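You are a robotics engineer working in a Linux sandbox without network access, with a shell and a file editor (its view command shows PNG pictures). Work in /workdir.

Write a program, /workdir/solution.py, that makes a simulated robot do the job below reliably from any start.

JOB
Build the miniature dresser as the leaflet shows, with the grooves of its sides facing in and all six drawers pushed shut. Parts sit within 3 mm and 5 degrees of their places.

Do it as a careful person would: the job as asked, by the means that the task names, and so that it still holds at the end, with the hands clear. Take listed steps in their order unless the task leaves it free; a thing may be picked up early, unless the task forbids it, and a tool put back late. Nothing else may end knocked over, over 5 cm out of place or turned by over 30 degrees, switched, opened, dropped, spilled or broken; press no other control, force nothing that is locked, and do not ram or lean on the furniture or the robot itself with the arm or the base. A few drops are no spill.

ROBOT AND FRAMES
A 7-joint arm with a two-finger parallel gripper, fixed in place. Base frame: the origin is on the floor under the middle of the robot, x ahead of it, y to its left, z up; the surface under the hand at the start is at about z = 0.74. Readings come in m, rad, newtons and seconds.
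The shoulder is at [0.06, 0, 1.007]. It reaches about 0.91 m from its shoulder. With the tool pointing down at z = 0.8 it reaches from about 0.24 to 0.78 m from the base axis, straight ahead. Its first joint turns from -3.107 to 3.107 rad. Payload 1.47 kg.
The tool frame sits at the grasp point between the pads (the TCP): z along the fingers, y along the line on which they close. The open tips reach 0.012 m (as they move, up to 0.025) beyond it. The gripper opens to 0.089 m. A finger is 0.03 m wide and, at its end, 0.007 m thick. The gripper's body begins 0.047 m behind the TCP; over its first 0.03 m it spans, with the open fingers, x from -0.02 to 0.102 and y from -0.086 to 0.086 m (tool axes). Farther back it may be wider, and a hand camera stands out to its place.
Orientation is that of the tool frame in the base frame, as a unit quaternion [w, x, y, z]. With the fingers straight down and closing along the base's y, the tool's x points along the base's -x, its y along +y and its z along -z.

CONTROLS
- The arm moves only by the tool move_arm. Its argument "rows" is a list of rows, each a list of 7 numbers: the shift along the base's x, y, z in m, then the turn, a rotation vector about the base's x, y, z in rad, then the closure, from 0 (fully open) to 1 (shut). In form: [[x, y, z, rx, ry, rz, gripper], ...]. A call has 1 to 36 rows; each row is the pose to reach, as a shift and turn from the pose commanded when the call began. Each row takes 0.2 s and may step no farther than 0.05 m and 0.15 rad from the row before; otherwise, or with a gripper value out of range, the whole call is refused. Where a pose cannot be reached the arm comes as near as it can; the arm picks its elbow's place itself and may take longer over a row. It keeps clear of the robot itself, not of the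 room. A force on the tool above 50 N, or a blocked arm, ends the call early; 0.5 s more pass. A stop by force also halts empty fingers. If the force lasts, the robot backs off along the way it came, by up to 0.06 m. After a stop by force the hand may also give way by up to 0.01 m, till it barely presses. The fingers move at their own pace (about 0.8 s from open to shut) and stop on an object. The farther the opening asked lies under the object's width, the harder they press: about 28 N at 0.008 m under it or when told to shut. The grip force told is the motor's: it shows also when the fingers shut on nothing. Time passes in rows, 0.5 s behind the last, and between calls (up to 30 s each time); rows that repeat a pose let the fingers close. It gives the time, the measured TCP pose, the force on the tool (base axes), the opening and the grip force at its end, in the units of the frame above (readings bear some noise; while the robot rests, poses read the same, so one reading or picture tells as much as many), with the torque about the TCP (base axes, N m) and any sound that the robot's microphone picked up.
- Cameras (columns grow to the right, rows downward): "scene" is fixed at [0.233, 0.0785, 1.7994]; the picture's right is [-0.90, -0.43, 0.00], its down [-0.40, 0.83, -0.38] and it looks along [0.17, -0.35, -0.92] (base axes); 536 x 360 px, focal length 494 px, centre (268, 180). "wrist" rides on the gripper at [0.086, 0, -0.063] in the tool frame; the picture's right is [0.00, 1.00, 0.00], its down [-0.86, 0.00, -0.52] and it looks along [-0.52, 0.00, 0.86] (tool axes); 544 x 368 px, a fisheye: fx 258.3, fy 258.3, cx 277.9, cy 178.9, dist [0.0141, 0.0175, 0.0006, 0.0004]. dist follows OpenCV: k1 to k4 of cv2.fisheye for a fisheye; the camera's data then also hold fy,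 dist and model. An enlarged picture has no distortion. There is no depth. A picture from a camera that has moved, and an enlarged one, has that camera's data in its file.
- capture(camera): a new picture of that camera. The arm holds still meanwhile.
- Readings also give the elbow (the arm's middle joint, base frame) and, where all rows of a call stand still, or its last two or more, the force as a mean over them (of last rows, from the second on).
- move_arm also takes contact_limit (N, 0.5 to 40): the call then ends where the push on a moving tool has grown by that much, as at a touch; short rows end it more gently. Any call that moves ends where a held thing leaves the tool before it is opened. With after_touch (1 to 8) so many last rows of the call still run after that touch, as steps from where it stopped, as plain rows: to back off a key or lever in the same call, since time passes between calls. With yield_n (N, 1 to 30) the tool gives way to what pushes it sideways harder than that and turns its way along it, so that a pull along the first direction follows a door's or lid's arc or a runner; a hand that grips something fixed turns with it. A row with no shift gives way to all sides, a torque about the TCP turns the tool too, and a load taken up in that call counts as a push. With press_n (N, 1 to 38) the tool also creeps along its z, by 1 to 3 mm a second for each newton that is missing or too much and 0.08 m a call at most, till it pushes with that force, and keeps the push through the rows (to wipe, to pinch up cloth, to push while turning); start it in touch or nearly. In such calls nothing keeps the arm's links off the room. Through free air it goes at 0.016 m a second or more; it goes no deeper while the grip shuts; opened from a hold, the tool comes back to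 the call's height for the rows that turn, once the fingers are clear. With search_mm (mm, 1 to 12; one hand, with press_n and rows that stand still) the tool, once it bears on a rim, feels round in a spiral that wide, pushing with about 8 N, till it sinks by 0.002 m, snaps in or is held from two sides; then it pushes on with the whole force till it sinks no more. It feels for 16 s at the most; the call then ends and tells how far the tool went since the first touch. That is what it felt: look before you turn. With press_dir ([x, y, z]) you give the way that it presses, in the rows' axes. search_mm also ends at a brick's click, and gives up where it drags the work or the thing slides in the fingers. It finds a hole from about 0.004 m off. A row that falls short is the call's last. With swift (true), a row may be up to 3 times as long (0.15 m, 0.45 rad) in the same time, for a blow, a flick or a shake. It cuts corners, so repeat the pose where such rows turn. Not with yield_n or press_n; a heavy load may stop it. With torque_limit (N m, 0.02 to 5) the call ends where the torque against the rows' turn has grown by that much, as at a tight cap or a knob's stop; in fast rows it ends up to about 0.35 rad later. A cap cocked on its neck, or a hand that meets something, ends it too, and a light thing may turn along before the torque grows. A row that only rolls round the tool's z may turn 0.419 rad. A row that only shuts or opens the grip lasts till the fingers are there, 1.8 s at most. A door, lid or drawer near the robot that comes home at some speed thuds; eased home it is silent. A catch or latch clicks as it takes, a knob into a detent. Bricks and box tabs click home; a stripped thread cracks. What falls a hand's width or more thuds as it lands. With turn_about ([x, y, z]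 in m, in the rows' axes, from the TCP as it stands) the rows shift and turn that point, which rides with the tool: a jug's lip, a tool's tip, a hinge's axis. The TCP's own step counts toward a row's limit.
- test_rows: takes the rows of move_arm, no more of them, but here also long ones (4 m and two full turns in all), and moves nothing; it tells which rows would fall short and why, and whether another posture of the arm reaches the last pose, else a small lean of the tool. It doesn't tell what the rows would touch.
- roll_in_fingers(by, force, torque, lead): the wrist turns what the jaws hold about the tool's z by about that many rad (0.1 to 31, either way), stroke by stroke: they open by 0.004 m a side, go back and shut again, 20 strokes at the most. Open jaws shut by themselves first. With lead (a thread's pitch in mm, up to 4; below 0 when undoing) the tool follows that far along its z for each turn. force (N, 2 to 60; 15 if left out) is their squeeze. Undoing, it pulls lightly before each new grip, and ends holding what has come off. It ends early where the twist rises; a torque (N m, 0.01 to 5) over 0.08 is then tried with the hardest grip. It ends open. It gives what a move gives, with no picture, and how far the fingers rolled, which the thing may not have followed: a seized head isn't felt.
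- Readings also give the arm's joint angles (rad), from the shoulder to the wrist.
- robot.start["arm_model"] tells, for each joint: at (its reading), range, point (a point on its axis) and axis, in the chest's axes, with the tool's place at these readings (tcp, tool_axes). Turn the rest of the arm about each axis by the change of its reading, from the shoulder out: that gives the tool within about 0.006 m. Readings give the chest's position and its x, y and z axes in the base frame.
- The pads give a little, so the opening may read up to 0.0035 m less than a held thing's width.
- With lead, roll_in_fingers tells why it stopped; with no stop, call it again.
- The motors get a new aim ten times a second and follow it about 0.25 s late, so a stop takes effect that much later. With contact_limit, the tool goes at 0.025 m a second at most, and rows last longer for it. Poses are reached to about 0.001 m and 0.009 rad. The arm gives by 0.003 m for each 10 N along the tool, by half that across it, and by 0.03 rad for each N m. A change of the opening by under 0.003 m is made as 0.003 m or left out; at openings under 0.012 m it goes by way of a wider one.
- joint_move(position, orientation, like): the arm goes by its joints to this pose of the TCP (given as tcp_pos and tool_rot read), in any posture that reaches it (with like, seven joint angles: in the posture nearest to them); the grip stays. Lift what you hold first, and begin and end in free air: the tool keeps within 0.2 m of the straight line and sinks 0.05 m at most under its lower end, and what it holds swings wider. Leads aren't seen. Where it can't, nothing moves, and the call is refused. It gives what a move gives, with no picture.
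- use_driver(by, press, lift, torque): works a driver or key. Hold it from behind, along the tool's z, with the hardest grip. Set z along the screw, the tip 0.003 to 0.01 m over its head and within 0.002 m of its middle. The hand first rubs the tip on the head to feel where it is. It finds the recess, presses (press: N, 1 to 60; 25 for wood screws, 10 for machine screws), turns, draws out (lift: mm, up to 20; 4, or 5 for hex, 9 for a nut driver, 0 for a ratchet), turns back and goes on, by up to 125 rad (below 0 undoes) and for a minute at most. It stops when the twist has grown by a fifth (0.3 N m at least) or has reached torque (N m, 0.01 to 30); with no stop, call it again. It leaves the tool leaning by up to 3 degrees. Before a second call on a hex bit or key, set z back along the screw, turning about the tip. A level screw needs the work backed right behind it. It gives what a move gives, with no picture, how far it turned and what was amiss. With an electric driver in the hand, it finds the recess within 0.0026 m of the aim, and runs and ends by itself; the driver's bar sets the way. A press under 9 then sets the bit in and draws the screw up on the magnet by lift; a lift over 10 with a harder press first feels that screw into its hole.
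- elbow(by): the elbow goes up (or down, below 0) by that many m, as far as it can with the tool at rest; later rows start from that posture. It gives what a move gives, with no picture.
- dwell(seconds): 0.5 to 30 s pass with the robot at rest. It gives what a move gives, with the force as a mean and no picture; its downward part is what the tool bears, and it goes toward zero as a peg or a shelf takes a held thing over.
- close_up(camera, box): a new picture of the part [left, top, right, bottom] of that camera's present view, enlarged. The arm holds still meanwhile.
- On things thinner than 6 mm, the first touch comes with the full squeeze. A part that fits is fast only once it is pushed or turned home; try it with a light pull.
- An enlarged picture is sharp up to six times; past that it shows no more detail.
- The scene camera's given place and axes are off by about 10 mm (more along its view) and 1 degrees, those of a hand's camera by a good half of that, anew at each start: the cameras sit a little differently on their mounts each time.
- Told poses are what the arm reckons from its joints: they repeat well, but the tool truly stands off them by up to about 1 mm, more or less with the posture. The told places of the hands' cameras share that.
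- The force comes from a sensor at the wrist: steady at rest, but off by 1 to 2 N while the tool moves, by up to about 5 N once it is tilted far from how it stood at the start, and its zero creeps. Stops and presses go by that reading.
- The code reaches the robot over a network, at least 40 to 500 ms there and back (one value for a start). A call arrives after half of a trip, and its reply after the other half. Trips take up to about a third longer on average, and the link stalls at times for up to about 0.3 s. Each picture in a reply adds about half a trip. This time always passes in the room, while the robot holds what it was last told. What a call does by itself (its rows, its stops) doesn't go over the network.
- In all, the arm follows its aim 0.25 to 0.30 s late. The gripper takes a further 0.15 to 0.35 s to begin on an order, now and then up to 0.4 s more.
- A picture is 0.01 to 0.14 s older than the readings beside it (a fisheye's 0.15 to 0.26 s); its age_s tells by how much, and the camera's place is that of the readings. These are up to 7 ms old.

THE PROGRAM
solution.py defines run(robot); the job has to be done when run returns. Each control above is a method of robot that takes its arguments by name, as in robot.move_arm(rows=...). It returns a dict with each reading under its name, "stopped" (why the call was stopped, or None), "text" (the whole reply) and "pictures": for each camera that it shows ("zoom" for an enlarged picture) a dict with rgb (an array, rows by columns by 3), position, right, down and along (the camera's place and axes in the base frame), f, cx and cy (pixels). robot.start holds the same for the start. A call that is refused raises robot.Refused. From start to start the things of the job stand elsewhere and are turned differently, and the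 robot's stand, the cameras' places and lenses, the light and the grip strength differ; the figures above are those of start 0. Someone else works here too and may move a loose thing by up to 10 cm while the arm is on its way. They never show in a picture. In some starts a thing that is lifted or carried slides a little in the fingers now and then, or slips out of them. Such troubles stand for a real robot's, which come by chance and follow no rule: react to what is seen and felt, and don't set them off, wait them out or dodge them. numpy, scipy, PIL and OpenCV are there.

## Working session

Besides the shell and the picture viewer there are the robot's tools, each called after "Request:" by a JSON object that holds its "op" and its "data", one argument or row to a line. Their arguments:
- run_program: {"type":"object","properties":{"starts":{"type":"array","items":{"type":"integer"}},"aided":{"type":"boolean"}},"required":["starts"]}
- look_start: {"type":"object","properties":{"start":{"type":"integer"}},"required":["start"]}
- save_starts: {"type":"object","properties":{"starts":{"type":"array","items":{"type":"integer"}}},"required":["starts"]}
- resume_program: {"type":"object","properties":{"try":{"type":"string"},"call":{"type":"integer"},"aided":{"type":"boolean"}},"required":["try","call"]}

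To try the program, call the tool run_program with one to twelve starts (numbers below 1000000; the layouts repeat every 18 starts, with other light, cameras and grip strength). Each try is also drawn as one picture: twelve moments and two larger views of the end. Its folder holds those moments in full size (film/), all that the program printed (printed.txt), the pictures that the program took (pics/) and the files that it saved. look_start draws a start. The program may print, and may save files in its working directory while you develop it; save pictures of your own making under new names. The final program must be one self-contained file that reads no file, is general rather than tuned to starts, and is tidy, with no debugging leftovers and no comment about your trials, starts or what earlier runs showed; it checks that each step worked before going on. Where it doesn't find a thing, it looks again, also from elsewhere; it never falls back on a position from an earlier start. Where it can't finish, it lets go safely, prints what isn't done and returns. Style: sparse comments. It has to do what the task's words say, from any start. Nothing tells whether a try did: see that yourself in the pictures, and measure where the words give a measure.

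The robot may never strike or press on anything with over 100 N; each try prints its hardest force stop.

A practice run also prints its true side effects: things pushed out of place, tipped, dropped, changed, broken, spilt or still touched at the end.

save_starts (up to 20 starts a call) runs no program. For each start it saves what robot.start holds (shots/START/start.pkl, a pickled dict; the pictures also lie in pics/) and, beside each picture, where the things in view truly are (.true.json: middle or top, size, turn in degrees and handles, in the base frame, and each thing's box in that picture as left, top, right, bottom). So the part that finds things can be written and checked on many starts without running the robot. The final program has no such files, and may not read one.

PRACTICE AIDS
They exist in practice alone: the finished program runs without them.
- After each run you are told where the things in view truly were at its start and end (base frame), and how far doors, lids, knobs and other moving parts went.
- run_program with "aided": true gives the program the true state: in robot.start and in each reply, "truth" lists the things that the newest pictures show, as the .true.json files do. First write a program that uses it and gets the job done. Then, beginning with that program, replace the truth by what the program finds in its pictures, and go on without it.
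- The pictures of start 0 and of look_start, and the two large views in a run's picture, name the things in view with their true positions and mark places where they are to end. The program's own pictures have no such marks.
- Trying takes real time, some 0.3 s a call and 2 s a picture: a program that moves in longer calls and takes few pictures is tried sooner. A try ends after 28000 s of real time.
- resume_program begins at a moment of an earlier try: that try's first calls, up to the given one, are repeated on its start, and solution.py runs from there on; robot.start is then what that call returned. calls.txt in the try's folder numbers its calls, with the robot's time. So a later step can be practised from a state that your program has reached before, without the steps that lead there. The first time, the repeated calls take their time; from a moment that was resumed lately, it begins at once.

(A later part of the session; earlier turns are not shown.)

```bash
cd /workdir && wc -l src/*.py && cat mk.sh && cat src/70_job.py
```

```text
  180 src/10_geom.py
   79 src/20_parts.py
  151 src/25_kinds.py
  186 src/30_vision.py
  104 src/35_search.py
  170 src/40_arm.py
  228 src/50_bench.py
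  211 src/60_scout.py
  157 src/65_plan.py
  431 src/70_job.py
 1897 total
#!/bin/bash
cd /workdir; cat src/*.py "$@" > solution.py; python3 -c "import solution" && wc -l solution.py
# ---------------------------------------------------------------- the job

class Builder(Planner):
    """Takes the parts and fits them. `place` is the dresser's pose as the last picture had it, which cancels the
    errors of the arm and the camera."""

    def __init__(self, robot):
        super().__init__(robot)
        self.pick, self.lost, self.place, self.done = None, None, self.site, set()

    # ------------------------------------------------------------ taking and setting down

    def sight(self, part):
        """Measures a loose part from close by. False if it lies otherwise than was thought."""
        view, was, kind = self.arm.look_at(part.corners, 11), part.pose, part.kind
        sigma = (1.5, 3, 0.6, 4, 0.3, 3) if kind.thin else (3, 3, 1.5, 2, 2, 3)
        fit = self.study(part, view, frame(self.site[:3, :3], part.centre), sigma)
        part.pose = fit.pose
        if fit.support < (0.45 if self.likeness(part, [view]) > 0.25 else 0.65):
            part.pose = was
            raise Trouble(f"the {kind.name} isn't where it was")
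        if kind.name in ("side", "drawer") and not self.identify(part, [view], 8):
            return False
        part.pose = fit.pose
        return np.abs(part.corners - apply(was, kind.bulk.corners)).max() < 6 * MM

    def take(self, pick):
        """Picks a part up. False if it has to be planned anew."""
        self.pick, pick.part.pose = pick, pick.pose
        self.travel(pick.tool @ shift(z=-STANDOFF), pick.joints)
        self.arm.grip(pick.grasp.width + 2 * pick.room)
        if not self.sight(pick.part):
            return False
        pick.pose, pick.tool = pick.part.pose, pick.part.pose @ pick.grasp.pose
        self.grab(pick, (pick.tool @ shift(z=-45), 10), (pick.tool, 5))
        return True

    def grab(self, pick, *legs):
        """Goes in along these legs, grips and lifts."""
        arm, start = self.arm, self.arm.aim
        if arm.move(*legs, touch=6):
            arm.grip(max(0.0, pick.grasp.width - 9))
            if self.gripping():
                self.held, self.hold = pick.part, inv(arm.pose) @ pick.pose
                pick.hold = self.hold
                arm.go(shift(z=25) @ arm.aim, 5)
                self.check_hold(10)
                return
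            arm.grip(pick.grasp.width + 2 * pick.room)
        arm.go(start, 8)
        raise Trouble(f"the fingers didn't get hold of the {pick.part.kind.name}")

    def scoop(self, slot, pick):
        """Lays a flat rail over the top's front edge, then tilts it up with one finger and takes it by its faces."""
        part, lift = pick.part, shift(z=-6.5)
        self.set_down(self.site @ LEDGE)
        pick = self.pick = self.choose([Pick(part, self.site @ SCOOPED, grasp, 6, 0) for grasp in SLANTED],
                                       lambda p: self.way_in(slot, part, p.grasp, 0))
        if not pick:
            raise Trouble("it can't be reached from below")
        self.arm.grip(pick.grasp.width + 2 * pick.room)
        self.travel(lift @ pick.tool @ shift(z=-STANDOFF), pick.joints)
        if not self.locate(self.arm.look_at(part.corners, 40), slot):
            raise Trouble("the dresser isn't where it was")
        pick.pose, pick.tool = self.place @ SCOOPED, self.place @ SCOOPED @ pick.grasp.pose
        self.grab(pick, (lift @ pick.tool @ shift(z=-30), 8), (lift @ pick.tool, 3), (pick.tool, 2))

    def gripping(self):
        return abs(self.arm.opening - self.pick.grasp.width) < 2.4

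    def in_hand(self, view, sigma):
        """Fits the held part. A pose that would leave nothing of it between the pads counts for nothing."""
        fit = self.study(self.held, view, view.tool @ shift(z=12), sigma)
        x, _, z = apply(inv(view.tool) @ fit.pose, self.held.kind.shape.skin).T / MM
        if not np.any((np.abs(x) < 17) & (z < tip(view.opening) + 1.5)):
            fit.support = fit.evidence = 0.0
        return fit

    def lowered(self, hold, way):
        """A hold after a slide of this many mm down between the pads."""
        return shift(*(-way * self.arm.pose[2, :3] * [1, 0, 1])) @ hold

    def slid(self, view, hold):
        """The best fit for a held part that has slid from this hold."""
        part, fits = self.held, []
        for way in (7, 14, 21, 28):
            part.pose = view.tool @ self.lowered(hold, way)
            part.pose = self.in_hand(view, (4, 1, 3, 1, 0.5 if part.kind.thin else 3, 1)).pose
            fits.append(self.in_hand(view, (1, 1, 1, 1, 0.5, 1)))
        return max(fits, key=lambda f: f.evidence)

    def measure_hold(self, margin, hanging=True):
        """Measures how the held part sits in the fingers. Gives the picture if that shows it."""
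        part, kind, pick = self.held, self.held.kind, self.pick
        view = self.arm.look_at(apply(self.arm.pose @ self.hold, kind.shape.corners), margin)
        # An edge-on view tells little, so each such fit starts from the hold as it was taken, lest errors add up.
        hold = pick.hold if kind.thin else self.hold
        part.pose = view.tool @ hold
        doubts = [(1, 1, 2, 1, 0.8, 1), (0.7, 0.08, (3, 1, 4, 1, 2, 1))] if kind.thin else [
            (0.8, 0.4, 0.7, 0.4, 0.6, 0.6), (0.85, 0.03, (2, 0.4, 2, 0.6, 3, 1)), (0.58, 0.08, (7, 0.5, 7, 1, 10, 1.5))]
        fit = widen(lambda sigma: self.in_hand(view, sigma), *doubts)
        if hanging and fit.support < 0.6:
            other = self.slid(view, hold)
            if other.support > fit.support + (0.04 if kind.thin else 0.1) and other.evidence > fit.evidence + 2:
                fit, pick.hold, pick.slid = other, inv(view.tool) @ other.pose, True
        if fit.support > 0.35:
            self.hold = inv(view.tool) @ fit.pose
        part.pose = view.tool @ self.hold
        return view if fit.support > 0.35 else None

    def check_hold(self, margin, hanging=True):
        """Makes sure of the held part. A thin one that has slid can't be measured well enough, and is taken anew."""
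        view, kind = self.measure_hold(margin, hanging), self.held.kind
        if not view or not self.gripping():
            raise Trouble(f"the {kind.name} isn't seen in the fingers")
        if kind.thin and self.pick.slid:
            raise Trouble(f"the {kind.name} has slid in the fingers")
        return view

    def let_go(self, way=None):
        """Opens the fingers and draws back, along the tool or by this shift."""
        arm, part, self.held = self.arm, self.held, None
        part.pose = arm.pose @ self.hold
        arm.grip(self.pick.grasp.width + 8)
        arm.go(arm.aim @ shift(z=-STANDOFF) if way is None else way @ arm.aim, 8)

    def set_down(self, pose, seed=None, doubt=0):
        """Lowers the held part to this pose, or by `doubt` mm more, until it touches."""
        arm, tool = self.arm, pose @ inv(self.hold)
        if np.any(np.greater(gap(arm.pose, tool), (27, 5))):
            way = self.strain([shift(z=25) @ tool, tool])
            if not way and seed is None:
                raise Trouble("the place is out of reach")
            self.travel(shift(z=25) @ tool, way.joints if way else seed)
            self.measure_hold(10)
            tool = pose @ inv(self.hold)
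        above = [(shift(z=min(z, (arm.pose - tool)[2, 3] / MM)) @ tool, 4) for z in (15, 5)]
        arm.move(*above, (shift(z=-1.5 - doubt) @ tool, 1), touch=4)
        self.let_go()

    def put_back(self):
        """Returns the held part to where it lay. One that isn't seen in the fingers may hang lower than it did."""
        if not self.measure_hold(10) and not self.pick.slid:
            self.hold = self.lowered(self.pick.hold, 25)
        self.set_down(self.pick.pose, self.pick.joints, doubt=30)

    def make_room(self, slot):
        """Moves a part to a free place, to take it better or to get it out of the way."""
        wanted = [p for p in self.loose if p.kind is slot.kind]
        centres = [p.centre for p in wanted] + [(self.site @ slot.approach)[:3, 3]]
        blockers = self.blockers(slot, slot.kind.grasps[0])

        def rank(part):
            return 0.05 * part.moves - (part in blockers) + min(norm(part.centre - c) for c in centres)

        for part in sorted((p for p in self.loose if wanted and p.kind.name in HANDLES and rank(p) < 0.2), key=rank):
            if found := self.plan_move(slot, part):
                if self.take(found[0]):
                    part.moves += 1
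                    self.set_down(found[1])
                return
        raise Trouble(f"no {slot.kind.name} can be brought to its place")

    # ------------------------------------------------------------ fitting

    def locate(self, view, slot):
        """Takes the dresser's pose from a view. False if the view doesn't show it."""
        fit = self.match(view, slot)
        shown = fit.support > (0.36 if gap(fit.pose, self.place)[0] < 2 else 0.47)
        if shown:
            self.place = fit.pose
            self.follow(fit.pose)
        return shown

    def tool_for(self, pose):
        return self.place @ pose @ inv(self.hold)

    def outward(self, slot, distance):
        return shift(*(self.site[:3, :3] @ slot.out * distance))

    def standing(self, slot):
        """How far each corner of the held part stands out from its seat (mm)."""
        corners, pose = slot.kind.shape.corners, inv(self.place) @ self.arm.pose @ self.hold
        return (apply(pose, corners) - apply(slot.seat, corners)) @ slot.out / MM

    def gauge(self, slot, hanging):
        """Measures the held part and the dresser in one picture. False if it doesn't show the dresser."""
        return self.locate(self.check_hold(20, hanging=hanging), slot)

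    def line_up(self, slot):
        for first in (True, False, False, False):
            if not self.gauge(slot, hanging=first) and first:
                raise Trouble("the dresser isn't where it was")
            goal = self.tool_for(slot.at(slot.stroke + 2.5))
            length, angle = gap(self.arm.pose, goal)
            self.arm.move((goal, 3), touch=6)
            early = self.standing(slot).min() - slot.stroke
            if self.arm.stopped and not slot.slides and early > 6:
                self.hold = self.pick.hold = self.lowered(self.hold, early)
                self.pick.slid = True
            elif length < 2.5 and angle < 1.2:
                return

    def feed(self, slot, nudge, *legs):
        self.arm.move(*((self.tool_for(nudge @ slot.at(out)), pace) for out, pace in legs), touch=5)
        self.gauge(slot, hanging=False)
        return self.standing(slot)

    def back_out(self, slot, clear):
        """Draws the held part straight out, till it is this far (mm) from engaging."""
        self.arm.go(self.outward(slot, max(0.0, slot.stroke + clear - self.standing(slot).min())) @ self.arm.aim, 2.5)

    def push_in(self, slot, stop):
        """Lines the held part up and feeds it in, backing out for another try where it catches."""
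        for nudge in slot.nudges:
            self.line_up(slot)
            if slot.slides:
                out = self.feed(slot, nudge, (slot.stroke + 1.5, 1), (slot.stroke - 7, 1))
                if out.mean() < slot.stroke - 3.5:
                    out = self.feed(slot, nudge, (stop, 2))
            else:
                out = self.feed(slot, nudge, (slot.stroke + 1.5, 1), (slot.stroke - 5, 1), (2, 2.5), (-1.5, 1))
            if out.max() < (stop + 9 if slot.slides else 3 if slot.kind.thin else slot.stroke - 5):
                return out.mean()
            self.back_out(slot, 4)
        raise Trouble("it doesn't go in")

    def shut(self, slot, out):
        """Pushes a shelf or drawer home with the fingertips, one each side of the knob."""
        arm, opening = self.arm, 22
        # The higher a drawer lies, the farther the back leans away behind it until `snug` has been at it.
        height, overlap, end = (9, 0, -0.028 * slot.seat[2, 3] / MM) if slot.kind.name == "drawer" else (-1, 3, 0.3)
        for lean in (18, 15, 24):
            tips = shift(0, -24, height) @ DOWN @ turn("y", -lean) @ shift(15, 0, overlap - tip(opening))
            ready, near, flush, home = (self.place @ slot.at(d) @ tips for d in (out + 18, out + 3, min(out, 3), end))
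            if way := self.strain([ready, home]):
                arm.grip(opening)
                self.travel(ready, way.joints)
                arm.move((near, 5), (flush, 2.5), (home, 1), touch=9)
                arm.go(shift(z=42) @ self.outward(slot, 28) @ arm.aim, 10)
                arm.grip(72)
                return
        raise Trouble("the fingers can't reach it to push it shut")

    def snug(self):
        """Drawers drag their shelves in, which tips the back in its groove. One fingertip draws it upright again."""
        arm, opening, slot = self.arm, 80, SLOTS[3]
        tips = min((shift(0, 25.2, 66) @ turn("x", -11) @ shift(y=-opening / 2) @ turn("z", side) @ DOWN
                    @ shift(z=-tip(opening)) for side in (90, 270)), key=lambda t: gap(arm.aim, self.site @ t)[1])
        behind = shift(y=7) @ tips
        if way := self.strain([self.site @ behind @ shift(z=-STANDOFF), self.site @ tips]):
            arm.grip(opening)
            self.travel(self.site @ behind @ shift(z=-STANDOFF), way.joints)
            if self.locate(arm.look_at(self.base.corners, 50), slot):
                if arm.move((self.place @ behind, 5), touch=4):
                    arm.move((self.place @ tips, 1), touch=4)
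                    arm.go(self.place @ behind, 3)
                arm.go(arm.aim @ shift(z=-STANDOFF), 8)

    def spot(self, part, view):
        """The pose of a fitted part in the dresser's frame, if the view shows it in or before its place."""
        slot, kind, was = part.slot, part.kind, part.pose
        if slot.slides:
            guesses = [(0, kind.front, (0.4, 4, 0.25, 0.3, 0.3, 0.5))]
            guesses += [(out, kind.bulk, (0.6, 5, 0.8, 2, 0.5, 1.5)) for out in (12, 24, 36)]
        else:
            guesses = [(0, kind.bulk, (1, 1.5, 1.5, 1.5, 1, 1)), (slot.stroke / 2, kind.bulk, (3, 3, 5, 3, 3, 2))]
        for out, shape, sigma in guesses:
            part.pose = self.place @ slot.at(out)
            fit = self.measure(part, [view], sigma, shape)
            part.pose = was
            if fit.support > (0.6 if out else 0.48) and (slot.slides or fit.balance > 0.33):
                return inv(self.place) @ fit.pose
        return None

    def examine(self, part):
        """How far a fitted part stands out of its place (mm), and whether it sits well. Doubt gets a second look."""
        slot, middle, verdicts = part.slot, part.kind.shape.middle, []
        looks = [(), (0, 20, -20), (-35, 35, -60, 60)]
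        for sides in looks[1:] if part.kind.thin else looks:
            if sides and not self.visit(self.vantage(part.centre, 230, side, 12) for side in sides):
                continue
            view = self.arm.look_at(apply(self.site @ slot.seat, part.kind.bulk.corners), 22)
            seen = self.spot(part, view) if self.locate(view, slot) else None
            if seen is not None:
                offset, angle = (apply(seen, middle) - apply(slot.seat, middle)) / MM, gap(seen, slot.seat)[1]
                out = offset @ slot.out
                sits = -3.2 < out < 2.3 and norm(offset - out * slot.out) < 2.5 and angle < 4
                part.pose = self.site @ (slot.seat if sits and angle < 0.8 else seen)
                verdicts.append((out, sits))
                if sits or slot.slides or len(verdicts) > 1:
                    break
        if not verdicts:
            self.lost = part
            raise Trouble("it isn't seen in its place")
        return verdicts[-1]

    def confirm(self, part):
        """Checks a fitted part. One that slides is pushed again if need be; any other is then taken anew."""
        slot = part.slot
        self.done.discard(slot)
        out, sits = self.examine(part)
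        for _ in range(2):
            if slot.slides and out > 1.5:
                self.shut(slot, out)
                out, sits = self.examine(part)
        if not sits:
            part.slot = slot if slot.slides else None
            raise Trouble("it doesn't sit in its place")
        self.done.add(slot)

    def install(self, slot):
        part = self.held
        way = self.way_in(slot, part, Grasp(inv(self.hold), self.pick.grasp.width), -3)
        if not way:
            raise Trouble("it can't be fitted as it is held")
        self.place = self.site
        self.travel(self.tool_for(slot.approach), way.joints)
        try:
            out = self.push_in(slot, way.stop)
        except (Trouble, self.robot.Refused):
            self.back_out(slot, 18)
            raise
        part.slot = slot
        self.let_go(self.outward(slot, 38) if slot.slides else None)
        if slot.slides:
            self.shut(slot, out)
        part.pose = self.site @ slot.seat

    # ------------------------------------------------------------ the steps

    def step(self, slot):
        """Does the next thing that this slot needs."""
        wanted = [p for p in self.loose if p.kind is slot.kind]
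        if fitted := [p for p in self.parts if p.slot is slot]:
            self.confirm(fitted[0])
        elif pick := self.plan(slot, wanted):
            if self.take(pick):
                self.install(slot)
        elif pick := slot.name == "rail" and self.plan_flat(wanted):
            if self.take(pick):
                self.scoop(slot, pick)
                self.install(slot)
        else:
            self.make_room(slot)

    def recover(self, slot):
        """Puts back what is still held, and looks again where things may have changed."""
        pick, centre = self.pick, self.arm.pose[:3, 3]
        if self.held and self.gripping():
            self.failed.append(pick.tool)
            self.put_back()
            centre = pick.part.centre
        elif pick and not self.held:
            self.failed.append(pick.tool)
        lost, self.held, self.lost, self.pick = self.held or self.lost, None, None, None
        count = len(self.parts) + (not any(p.kind is slot.kind and p.slot in (None, slot) for p in self.parts))
        if lost:
            self.parts.remove(lost)
        self.review(count, centre)
        self.find_dresser(slot)
        if lost and lost.kind is slot.kind and self.lacking(slot.kind) and len(self.parts) < count:
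            lost.slot, lost.pose = slot, self.site @ slot.seat
            self.parts.append(lost)

    def fill(self, slot):
        self.pick, self.failed, self.setbacks, troubled = None, [], 0, False
        for _ in range(20):
            try:
                if troubled:
                    self.recover(slot)
                troubled = False
                self.step(slot)
            except (Trouble, self.robot.Refused) as trouble:
                print(f"{slot.name}: {trouble}")
                self.setbacks, troubled = self.setbacks + 1, True
            if slot in self.done or self.setbacks > 6:
                break
        if slot not in self.done:
            raise Trouble(f"the {slot.name} couldn't be fitted")

    def prepare(self):
        for last in (False, False, True):
            try:
                self.find_base()
                self.calibrate()
                break
            except Trouble:
                if last:
                    raise
        self.review(len(SLOTS))
        self.racks = self.cloud(*(p for p in self.parts if p.kind.name == "drawer"))

    def assemble(self):
        """Fills the slots in the leaflet's order, then checks the drawers once more from the front."""
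        for slot in SLOTS:
            if slot not in self.done:
                self.fill(slot)
        with contextlib.suppress(Trouble):
            self.snug()
        self.visit(self.vantage(apply(self.site, np.array([0, -27, 45]) * MM), 220, side, 12) for side in (0, 20, -20))
        for slot in SLOTS:
            if slot.kind.name == "drawer":
                self.fill(slot)

    def build(self):
        self.prepare()
        self.assemble()

    def withdraw(self):
        """Sets down what is still held, and takes the hand well clear."""
        if self.held and self.gripping():
            try:
                self.put_back()
            except Trouble:
                if self.held:
                    self.arm.move((shift(z=-350) @ self.arm.aim, 5), touch=4)
                    self.let_go()
        self.held = None
        self.overlook(self.base.centre, 380)


def run(robot):
    builder = Builder(robot)
    for task in (builder.build, builder.withdraw):
        try:
            task()
        except (Trouble, robot.Refused) as trouble:
            print(f"Stopped: {trouble}.")
    undone = [slot.name for slot in SLOTS if slot not in builder.done]
    print(f"Not done: {', '.join(undone)}." if undone else "The dresser is built and its drawers are shut.")
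```

```bash
cd /workdir && cat src/10_geom.py src/20_parts.py src/25_kinds.py
```

```text
"""Builds the miniature dresser: finds each part in pictures, fits it by sight and touch, and checks it."""
import collections
import contextlib
import copy
import itertools

import cv2
import numpy as np
from scipy.optimize import least_squares
from scipy.spatial import ConvexHull, cKDTree
from scipy.spatial.transform import Rotation
from scipy.stats import theilslopes

MM = 0.001
DEG = np.pi / 180
inv = np.linalg.inv
norm = np.linalg.norm


# ---------------------------------------------------------------- frames

def frame(rot=None, pos=(0, 0, 0)):
    m = np.eye(4)
    if rot is not None:
        m[:3, :3] = rot
    m[:3, 3] = pos
    return m


def shift(x=0.0, y=0.0, z=0.0):
    """A translation given in mm."""
    return frame(pos=(x * MM, y * MM, z * MM))


def turn(axis, degrees):
    return frame(Rotation.from_euler(axis, degrees, degrees=True).as_matrix())


def twist(d):
    return frame(cv2.Rodrigues(np.array(d[3:6], float))[0], d[:3])


def rotvec(m):
    return Rotation.from_matrix(m[:3, :3]).as_rotvec()


def apply(m, points):
    return points @ m[:3, :3].T + m[:3, 3]


def gap(a, b):
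    """Distance (mm) and angle (degrees) between two poses."""
    d = inv(a) @ b
    return norm(d[:3, 3]) / MM, norm(rotvec(d)) / DEG


def level(m):
    return frame(pos=m[:3, 3]) @ turn("z", np.arctan2(m[1, 0], m[0, 0]) / DEG)


def spread(*values):
    """Three lengths in mm and three angles in degrees, as a vector in m and rad."""
    return np.array(values, float) * np.repeat([MM, DEG], 3)


# ---------------------------------------------------------------- solids

class Solid:
    """A convex solid through a row of polygons (mm)."""

    def __init__(self, rings):
        rings = np.array(rings, float) * MM
        self.points = rings.reshape(-1, 3)
        self.edges = np.array([(r[i - 1], r[i]) for r in rings for i in range(len(r))]
                              + [pair for a, b in zip(rings, rings[1:]) for pair in zip(a, b)])
        self.planes = np.unique(ConvexHull(self.points).equations.round(7), axis=0)

    def depth(self, points):
        """Negative inside; outside it is a lower bound of the distance."""
        return (points @ self.planes[:, :3].T + self.planes[:, 3]).max(axis=-1)

    def span(self, eye, points, grow):
        """Where each ray from the eye (0) to its point (1) enters and leaves the solid."""
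        room = grow - self.planes[:, :3] @ eye - self.planes[:, 3]
        rate = (points - eye) @ self.planes[:, :3].T
        t = room / np.where(np.abs(rate) < 1e-12, 1e-12, rate)
        return np.where(rate <= -1e-12, t, 0).max(axis=1), np.where(rate > -1e-12, t, 1).min(axis=1).clip(None, 1)


def pm(width, middle=0.0):
    return middle - width / 2, middle + width / 2


def loft(axis, *sections):
    """A solid through rectangles, each given by its place along the axis and its two other ranges."""
    return Solid([[np.insert(np.array([u[i], v[j]], float), axis, at) for i, j in ((0, 0), (1, 0), (1, 1), (0, 1))]
                  for at, u, v in sections])


def box(x, y, z):
    return loft(2, (z[0], x, y), (z[1], x, y))


def lathe(height, *sections):
    """A round solid along y, from pairs of place and radius."""
    angles = np.arange(18) * 20 * DEG
    return Solid([np.c_[r * np.cos(angles), y + 0 * angles, height + r * np.sin(angles)] for y, r in sections])


class Body:
    """Convex solids less holes."""

    def __init__(self, solids, holes=()):
        self.solids, self.holes = list(solids), list(holes)
        self.corners = np.vstack([s.points for s in self.solids])
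        self.low, self.high = self.corners.min(axis=0), self.corners.max(axis=0)
        self.middle = (self.low + self.high) / 2
        self.radius = norm(self.corners - self.middle, axis=1).max()

    def distance(self, points):
        """A lower bound of the points' least distance from the solids, in mm."""
        near = points[((points > self.low - 0.03) & (points < self.high + 0.03)).all(axis=1)]
        return min(30.0, *(s.depth(near).min() / MM for s in self.solids)) if len(near) else 30.0

    def contains(self, points):
        inside = np.any([s.depth(points) < 1e-7 for s in self.solids], axis=0)
        for hole in self.holes:
            inside &= hole.depth(points) > 1e-6
        return inside

    def hides(self, eye, points):
        """Which points this body hides from the eye (all in its own frame)."""
        hidden = np.zeros(len(points), bool)
        cuts = [h.span(eye, points, 0.05 * MM) for h in self.holes]
        for solid in self.solids:
            a, b = solid.span(eye, points, -0.05 * MM)
            inside = b - a
            for c, d in cuts:
                inside = inside - (np.minimum(b, d) - np.maximum(a, c)).clip(0)
            hidden |= inside > 1e-4
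        return hidden


class Shape(Body):
    """A body with short edge pieces for matching against pictures, and surface points for clearance."""

    def __init__(self, solids, holes=()):
        super().__init__(solids, holes)
        segments = np.vstack([s.edges for s in self.solids + self.holes])
        lengths = norm(segments[:, 1] - segments[:, 0], axis=1)
        counts = np.ceil(lengths / MM - 1e-6).astype(int)
        edge = np.repeat(np.arange(len(counts)), counts)
        rank = np.concatenate([np.arange(n) for n in counts])
        share = (rank + 0.5) / counts[edge]
        along = (segments[edge, 1] - segments[edge, 0]) / lengths[edge, None]
        points = segments[edge, 0] + along * (share * lengths[edge])[:, None]
        u = np.cross(along, [0.36, 0.48, 0.8])
        u /= norm(u, axis=1)[:, None]
        angles = np.arange(90) * 4 * DEG + 0.05
        around = u[:, None] * np.cos(angles)[:, None] + np.cross(along, u)[:, None] * np.sin(angles)[:, None]
        wood = self.contains(points[:, None] + 0.08 * MM * around)
        bend = np.abs(wood.mean(axis=1) - 0.5) * 360
        keep = (bend > 15) & (bend < 170)
        keep &= np.isin(np.arange(len(keep)), np.unique(points.round(6), axis=0, return_index=True)[1])
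        self.points, self.along, self.around, self.wood = points[keep], along[keep], around[keep], wood[keep]
        self.rank, self.bend, self.length = (rank - counts[edge] // 2)[keep], bend[keep], lengths[edge][keep] / MM
        self.group, self.stress = np.abs(self.along).argmax(axis=1), np.ones(3)
        grid = np.stack(np.meshgrid(*(np.linspace(a, b, 2 + int((b - a) / (6 * MM)))
                                      for a, b in zip(self.low, self.high))), axis=-1).reshape(-1, 3)
        self.skin = np.vstack([self.corners, self.points[self.rank % 4 == 0], grid[self.contains(grid)]])
        core = np.random.default_rng(0).uniform(self.low + 1.5 * MM, self.high - 1.5 * MM, (400, 3))
        self.core = core[self.contains(core)][:120]

    def stressed(self, *stress):
        """The same shape, with its edges along x, y and z counting by these factors."""
        other = copy.copy(self)
        other.stress = np.array(stress)
        return other


# ---------------------------------------------------------------- the kit and the hand (mm)
# The dresser's frame lies in the middle of the base's top: x to the right, y to the back, z up.

WORKTOP, BOARD, TABLE, ABOVE_ALL = 740.0, -20.0, -29.0, 105.0
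STANDOFF = 60.0
HEIGHT, GROOVES, GROOVE = 90.2, (29.5, 61.2), 5.1
DOWN = frame([[0, -1, 0], [-1, 0, 0], [0, 0, -1]])
CAMERA = frame([[0, -0.856, -0.517], [1, 0, 0], [0, -0.517, 0.856]], (0.086, 0, -0.063))


def panel(thick, faces):
    return Shape([box(pm(thick), pm(48), (0, HEIGHT)),
                  loft(2, (-12.8, pm(thick - 4), pm(28)), (-9.8, pm(thick), pm(32)), (0, pm(thick), pm(32))),
                  loft(2, (HEIGHT, pm(thick), pm(20)), (HEIGHT + 7, pm(thick), pm(20)),
                       (HEIGHT + 10, pm(thick - 4), pm(16)))],
                 [box(pm(3, s * (thick - 3) / 2), pm(48), pm(GROOVE, z)) for s in faces for z in GROOVES])


def rail():
    xs = np.linspace(-62, 62, 13)
    tops = 16.4 + 4.6 * np.cos(xs * np.pi / 62)
    return Shape([loft(0, (a, pm(5), (0, h)), (b, pm(5), (0, k))) for a, b, h, k in zip(xs, xs[1:], tops, tops[1:])]
                 + [loft(2, (-8, pm(11.4, x), pm(2.4)), (-6, pm(14, x), pm(5)), (0, pm(14, x), pm(5)))
                    for x in (-31, 31)])


MORTISES = ((-61, 8.5), (0, 10.5), (61, 8.5))
BASE = Shape([box(pm(148), pm(66), (BOARD, 0))],
             [box(pm(w, x), pm(32.5, -3), (-14, 0)) for x, w in MORTISES] + [box(pm(130.6), pm(4.5, 23.6), (-12, 0))])
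SIDE, DIVIDER, RAIL = panel(8, [1]), panel(10, [-1, 1]), rail()
BACK = Shape([loft(2, (0, pm(128.3), pm(2.3)), (1.6, pm(130), pm(4)), (100.4, pm(130), pm(4)),
                   (102, pm(130), pm(2.3)))])
TOP = Shape([box(pm(144), pm(58), (0, 9))],
            [box(pm(w, x), pm(20.5, -2), (0, 9)) for x, w in MORTISES]
            + [box(pm(14.5, x), pm(5.5, 19), (0, 9)) for x in (-31, 31)])
SHELF = Shape([loft(1, (-24, pm(55), pm(2.1)), (-22.2, pm(57.4), pm(4.5)), (22.2, pm(57.4), pm(4.5)),
                    (24, pm(55), pm(2.1)))])
DRAWER = Shape([loft(1, (-24, pm(51), (0, 26)), (21.75, pm(51), (0, 26)), (24, pm(48), (1.5, 24.5)))],
               [box(pm(45), (-19.1, 19.4), (3, 26))])
KNOB = [lathe(13, (-32.2, 3.6), (-29.6, 4.6), (-26.3, 2.1)), lathe(13, (-26.3, 2.1), (-24, 2.1))]
RIM = np.array([(s * x, y, 26) for s in (-1, 1) for y in range(-15, 16, 5) for x in (24, 20.5)]) * MM
DECK = box(pm(846), (-222, 99), (TABLE - 60, BOARD))


def leaflet(left, right, foot):
    """The room that the leaflet takes up as it leans back on its stand."""
    return loft(2, (TABLE, (left, right), (foot, foot + 210)), (275, (left, right), (foot + 165, foot + 210)))


def tip(opening):
    """How far the fingertips reach beyond the TCP at this opening."""
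    return np.sqrt(55 ** 2 - (opening / 2 - 9) ** 2) - 30


class Hand(Body):
    """Fingers, gripper, camera and wrist at one opening, in the tool's frame."""

    made = {}

    def __init__(self, opening):
        end, solids = tip(opening), []
        for s in (-1, 1):
            def out(a, b):
                return sorted((s * (opening / 2 + a), s * (opening / 2 + b)))
            solids += [box(pm(30), out(0, 7), (end - 20, end)), box(pm(30), out(0, 13), (end - 42, end - 20)),
                       box(pm(36), out(2, 19), (-50, end - 39)), box(pm(24), out(2, 34), (-62, end - 52))]
        self.shown = Body(solids + [box((-20, 29), pm(70), (-60, -47))])
        super().__init__(solids + [box(pm(40), pm(max(110, opening + 84)), (-77, -47)),
                                   box((20, 102), pm(44), (-90, -47)), box(pm(84), pm(120), (-150, -77)),
                                   box(pm(130), pm(130), (-320, -150))])

    @classmethod
    def at(cls, opening):
        key = round(opening)
        if key not in cls.made:
            cls.made[key] = cls(key)
        return cls.made[key]


class Grasp:
    """A hold on a part: the tool's pose in the part's frame, and the width between the pads."""

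    def __init__(self, pose, width, cost=0.0):
        self.pose, self.width, self.cost = pose, width, cost


def pinch(pads, side, lean, width, cost):
    """A grasp from the middle of the pads, the camera's side (0 is the front) and the lean towards it."""
    return Grasp(shift(*pads) @ turn("z", side) @ DOWN @ turn("y", -lean) @ shift(z=10 - tip(width)), width, cost)


def handles(shape):
    """Grasps all round a small part, for moving it to a better place."""
    size, found = (shape.high - shape.low) / MM, []
    for side, lean in itertools.product((0, 90, 180, 270), (0, 20, -20, 45, -45, 135, -135)):
        width, depth = size[:2] if side % 180 == 0 else size[1::-1]
        corner = [0, -np.sign(lean) * (depth / 2 - 9) * (abs(lean) > 20), np.sign(90 - abs(lean)) * (size[2] / 2 - 6)]
        if width < 70:
            found.append(pinch(shape.middle / MM + apply(turn("z", side), corner), side, lean, width, abs(lean) / 45))
    return found


def panel_grasps(thick):
    """Grasps on a side or the divider: by its edges, and by its faces for when it has fallen on an edge."""
    return ([pinch((0, 0, HEIGHT - below), side, lean, 48, abs(lean) / 25) for side in (90, 270)
             for lean, below in ((0, 22), (12, 22), (-12, 22), (25, 22), (-25, 22), (45, 12), (-45, 12))]
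            + [pinch((0, y, HEIGHT - 14), side, lean * np.sign(y) * np.sign(side - 90), thick, 3)
               for y in (-11, 11) for side in (0, 180) for lean in (38, 50)])


def lying_handles(thick):
    """Grasps from above on a side or the divider that lies on a face or on an edge."""
    return [pinch(apply(turn("z", side), [0, -np.sign(lean) * out, 45 + along]), side, lean, width,
                  abs(abs(lean) - 90) / 45 + abs(along) / 25)
            for side, width, out in ((0, thick, 13), (180, thick, 13), (90, 48, 0), (270, 48, 0))
            for lean in (70, 90, 110, -70, -90, -110) for along in (0, -28, 28)]


def panel_stages(grasps, lying):
    """A panel is set down on a face. One that lies on an edge is set down aslant, so that it lies over on a face."""
    return ([(turn("y", angle), grasps) for angle in (90, -90)]
            + [(turn("xy", angles), lying) for angles in itertools.product((90, -90), (28, -28))])


class Kind:
    """A sort of part: its shape, wood and number, the turns that leave it the same, how it rests and is held."""

    def __init__(self, name, shape, wood, count=0, same="", rests=(), grasps=(), knob=None):
        self.name, self.shape, self.wood, self.count = name, shape, np.array(wood), count
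        self.rests, self.grasps = rests, list(grasps)
        self.bulk = Shape(shape.solids + knob, shape.holes) if knob else shape
        self.front = Shape(knob) if knob else shape
        self.same = [np.eye(4)] + [self.turned(axis, 180) for axis in same]
        width, depth, _ = shape.high - shape.low
        self.thin = depth < 6 * MM
        self.turns = [self.turned("z", yaw) @ self.turned("x", flip) for flip in (0, 180)
                      for yaw in range(0, 360, 90 if abs(width - depth) < 5 * MM else 180)]
        self.twins = [self]

    def turned(self, axis, degrees):
        centre = frame(pos=self.shape.middle)
        return centre @ turn(axis, degrees) @ inv(centre)


# Hues as log(R/G) and log(G/B) less the board's, each with its spread.
RED, DARK, PALE = ((0.42, 0.12), (0.12, 0.16)), ((0.08, -0.08), (0.07, 0.05)), ((0.07, 0.14), (0.1, 0.11))
UPRIGHT, BACK_DOWN, SIDE_DOWN = np.eye(4), turn("x", -90), turn("y", 90)
TUMBLED = [BACK_DOWN, SIDE_DOWN, turn("y", -90), turn("x", 180), turn("xy", (90, 20)), turn("xy", (90, -20))]
PROPPED = [turn(axis, angle) for axis in "xy" for angle in (27, -27)]
ON_TOP = HEIGHT + 9 - BOARD
PANEL_RESTS = [(UPRIGHT, 0), (SIDE_DOWN, 0), (BACK_DOWN, 0)]

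KINDS = {k.name: k for k in (
    Kind("base", BASE, DARK),
    Kind("side", SIDE, RED, 2, "", PANEL_RESTS, panel_grasps(8)),
    Kind("divider", DIVIDER, RED, 1, "z", PANEL_RESTS, panel_grasps(10)),
    Kind("back", BACK, PALE, 1, "xyz", [(turn("x", 3), 0), (BACK_DOWN, 0)],
         [pinch((x, 0, z), side, lean, 4, abs(lean) / 25 + (x * (180 - side) < 0) / 2 + (z - 78) / 9)
          for x in (-31, 31) for z in (78, 87) for side in (90, 270) for lean in (0, 12, -12, 22, -22)]),
    Kind("top", TOP, DARK, 1, "y", [(UPRIGHT, 9), (UPRIGHT, 0)],
         [pinch((x, 0, z), side, lean, 58, abs(lean) / 15 + abs(x) / 10)
          for x in (0, -48, 48) for side in (90, 270) for lean, z in ((0, 8), (0, 11), (10, 10), (-10, 10))]),
    Kind("shelf", SHELF, PALE, 4, "xyz", [(UPRIGHT, 9), (UPRIGHT, 0)],
         [pinch((0, -25, 5.3), 0, lean, 57.4, abs(lean - 10) / 10) for lean in (10, 6, 14, 0)]),
    Kind("drawer", DRAWER, PALE, 6, "", [(UPRIGHT, 0), (UPRIGHT, -9)] + [(rot, 0) for rot in TUMBLED + PROPPED],
         [pinch((0, -21, z), 0, lean, 51, abs(lean - 15) / 15)
          for lean, z in ((15, 18), (8, 17), (25, 19.5), (35, 20.5))], KNOB),
    Kind("rail", RAIL, RED, 1, "z", [(UPRIGHT, 0), (BACK_DOWN, 0), (UPRIGHT, ON_TOP), (BACK_DOWN, ON_TOP)],
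         [pinch((0, 0, 15), side, lean, 5, abs(lean) / 20) for side in (90, 270) for lean in (0, 12, -12)]))}
KINDS["side"].twins = KINDS["divider"].twins = [KINDS["side"], KINDS["divider"]]

# For moving a part to a better place: the grasps, and the ways to set it down, each with the grasps that lead on.
HANDLES = {name: handles(KINDS[name].shape) for name in ("top", "shelf", "drawer")}
HANDLES["drawer"] += [pinch(pads, side + about, lean, wall, 1 + abs(lean) / 45)
                      for pads, side, wall in (((-24, 0, 25), 0, 3), ((24, 0, 25), 0, 3), ((0, 21.7, 25), 90, 4.6))
                      for about in (0, 180) for lean in (0, 18, -18, 50, -50)]
STAGES = {name: [(UPRIGHT, KINDS[name].grasps)] for name in HANDLES}
STAGES["drawer"] += [(rot, [g for g in HANDLES["drawer"] if g.pose[2, 2] < -0.6]) for rot in TUMBLED[:3]]
HANDLES |= {"side": lying_handles(8), "divider": lying_handles(10)}
STAGES |= {name: panel_stages(KINDS[name].grasps, HANDLES[name]) for name in ("side", "divider")}

# A fallen rail is taken by its edges (FLAT), laid on the top (LEDGE), tilted (SCOOPED) and taken again (SLANTED).
FLAT = [Grasp(inv(BACK_DOWN) @ pinch((0, 10.5, 9.4), side, 0, 21, 0).pose, 21) for side in (90, 270)]
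LEDGE = shift(0, -19.5, HEIGHT + 11.5) @ turn("z", 180) @ BACK_DOWN
SCOOPED = shift(0, -31.5, HEIGHT + 11) @ turn("x", 73) @ shift(0, 8.5, -11.5)
SLANTED = [pinch((0, 0, 28.8), side, lean, 5, 0) for side in (90, 270) for lean in (40, -40)]

# Offsets for one try after another: along the camera's line of sight, where doubt is greatest, and across it.
NUDGES = ((0, 0), (0, 0), (1.2, 0), (-1.2, 0), (0, 0.8), (0, -0.8), (2.4, 0), (-2.4, 0))


class Slot:
    """Where a part belongs. It engages `stroke` mm before its seat and is let go at one of the `stops`."""

    def __init__(self, name, seat, stroke, stops=(0,), aside=0.0):
        self.name, self.kind, self.seat = name, KINDS[name.split()[-1]], seat
        self.stroke, self.stops, self.slides = stroke, stops, stops[0] > 0
        self.out = np.array([0, -1, 0] if self.slides else [0, 0, 1])
        self.approach = shift(y=aside) @ self.at(stroke + 15)
        self.nudges = [shift(b, 0, a) if self.slides else shift(a, b) for a, b in NUDGES]

    def at(self, out):
        return shift(*(self.out * out)) @ self.seat


COLUMNS = (("left", -31), ("right", 31))
FLOORS = (0.0, *(z + 2.0 for z in GROOVES))
SLOTS = ([Slot("left side", shift(-61, -3), 12.8), Slot("right side", shift(61, -3) @ turn("z", 180), 12.8),
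          Slot("divider", shift(0, -3), 12.8), Slot("back", shift(0, 23.6, -12), 12, aside=4),
          Slot("top", shift(0, -1, HEIGHT), 10)]
         + [Slot(f"{tier} {column} shelf", shift(x, -3, z), 48, (25, 29))
            for tier, z in zip(("lower", "upper"), GROOVES) for column, x in COLUMNS]
         + [Slot(f"{tier} {column} drawer", shift(x, -3, z + 0.4), 48, (26, 30))
            for tier, z in zip(("bottom", "middle", "upper"), FLOORS) for column, x in COLUMNS]
         + [Slot("rail", shift(0, 18, HEIGHT + 9), 8)])


class Part:
    def __init__(self, kind, pose):
        self.kind, self.pose, self.slot, self.moves = kind, pose, None, 0

    @property
    def centre(self):
        return apply(self.pose, self.kind.shape.middle)

    @property
    def corners(self):
        return apply(self.pose, self.kind.bulk.corners)
```

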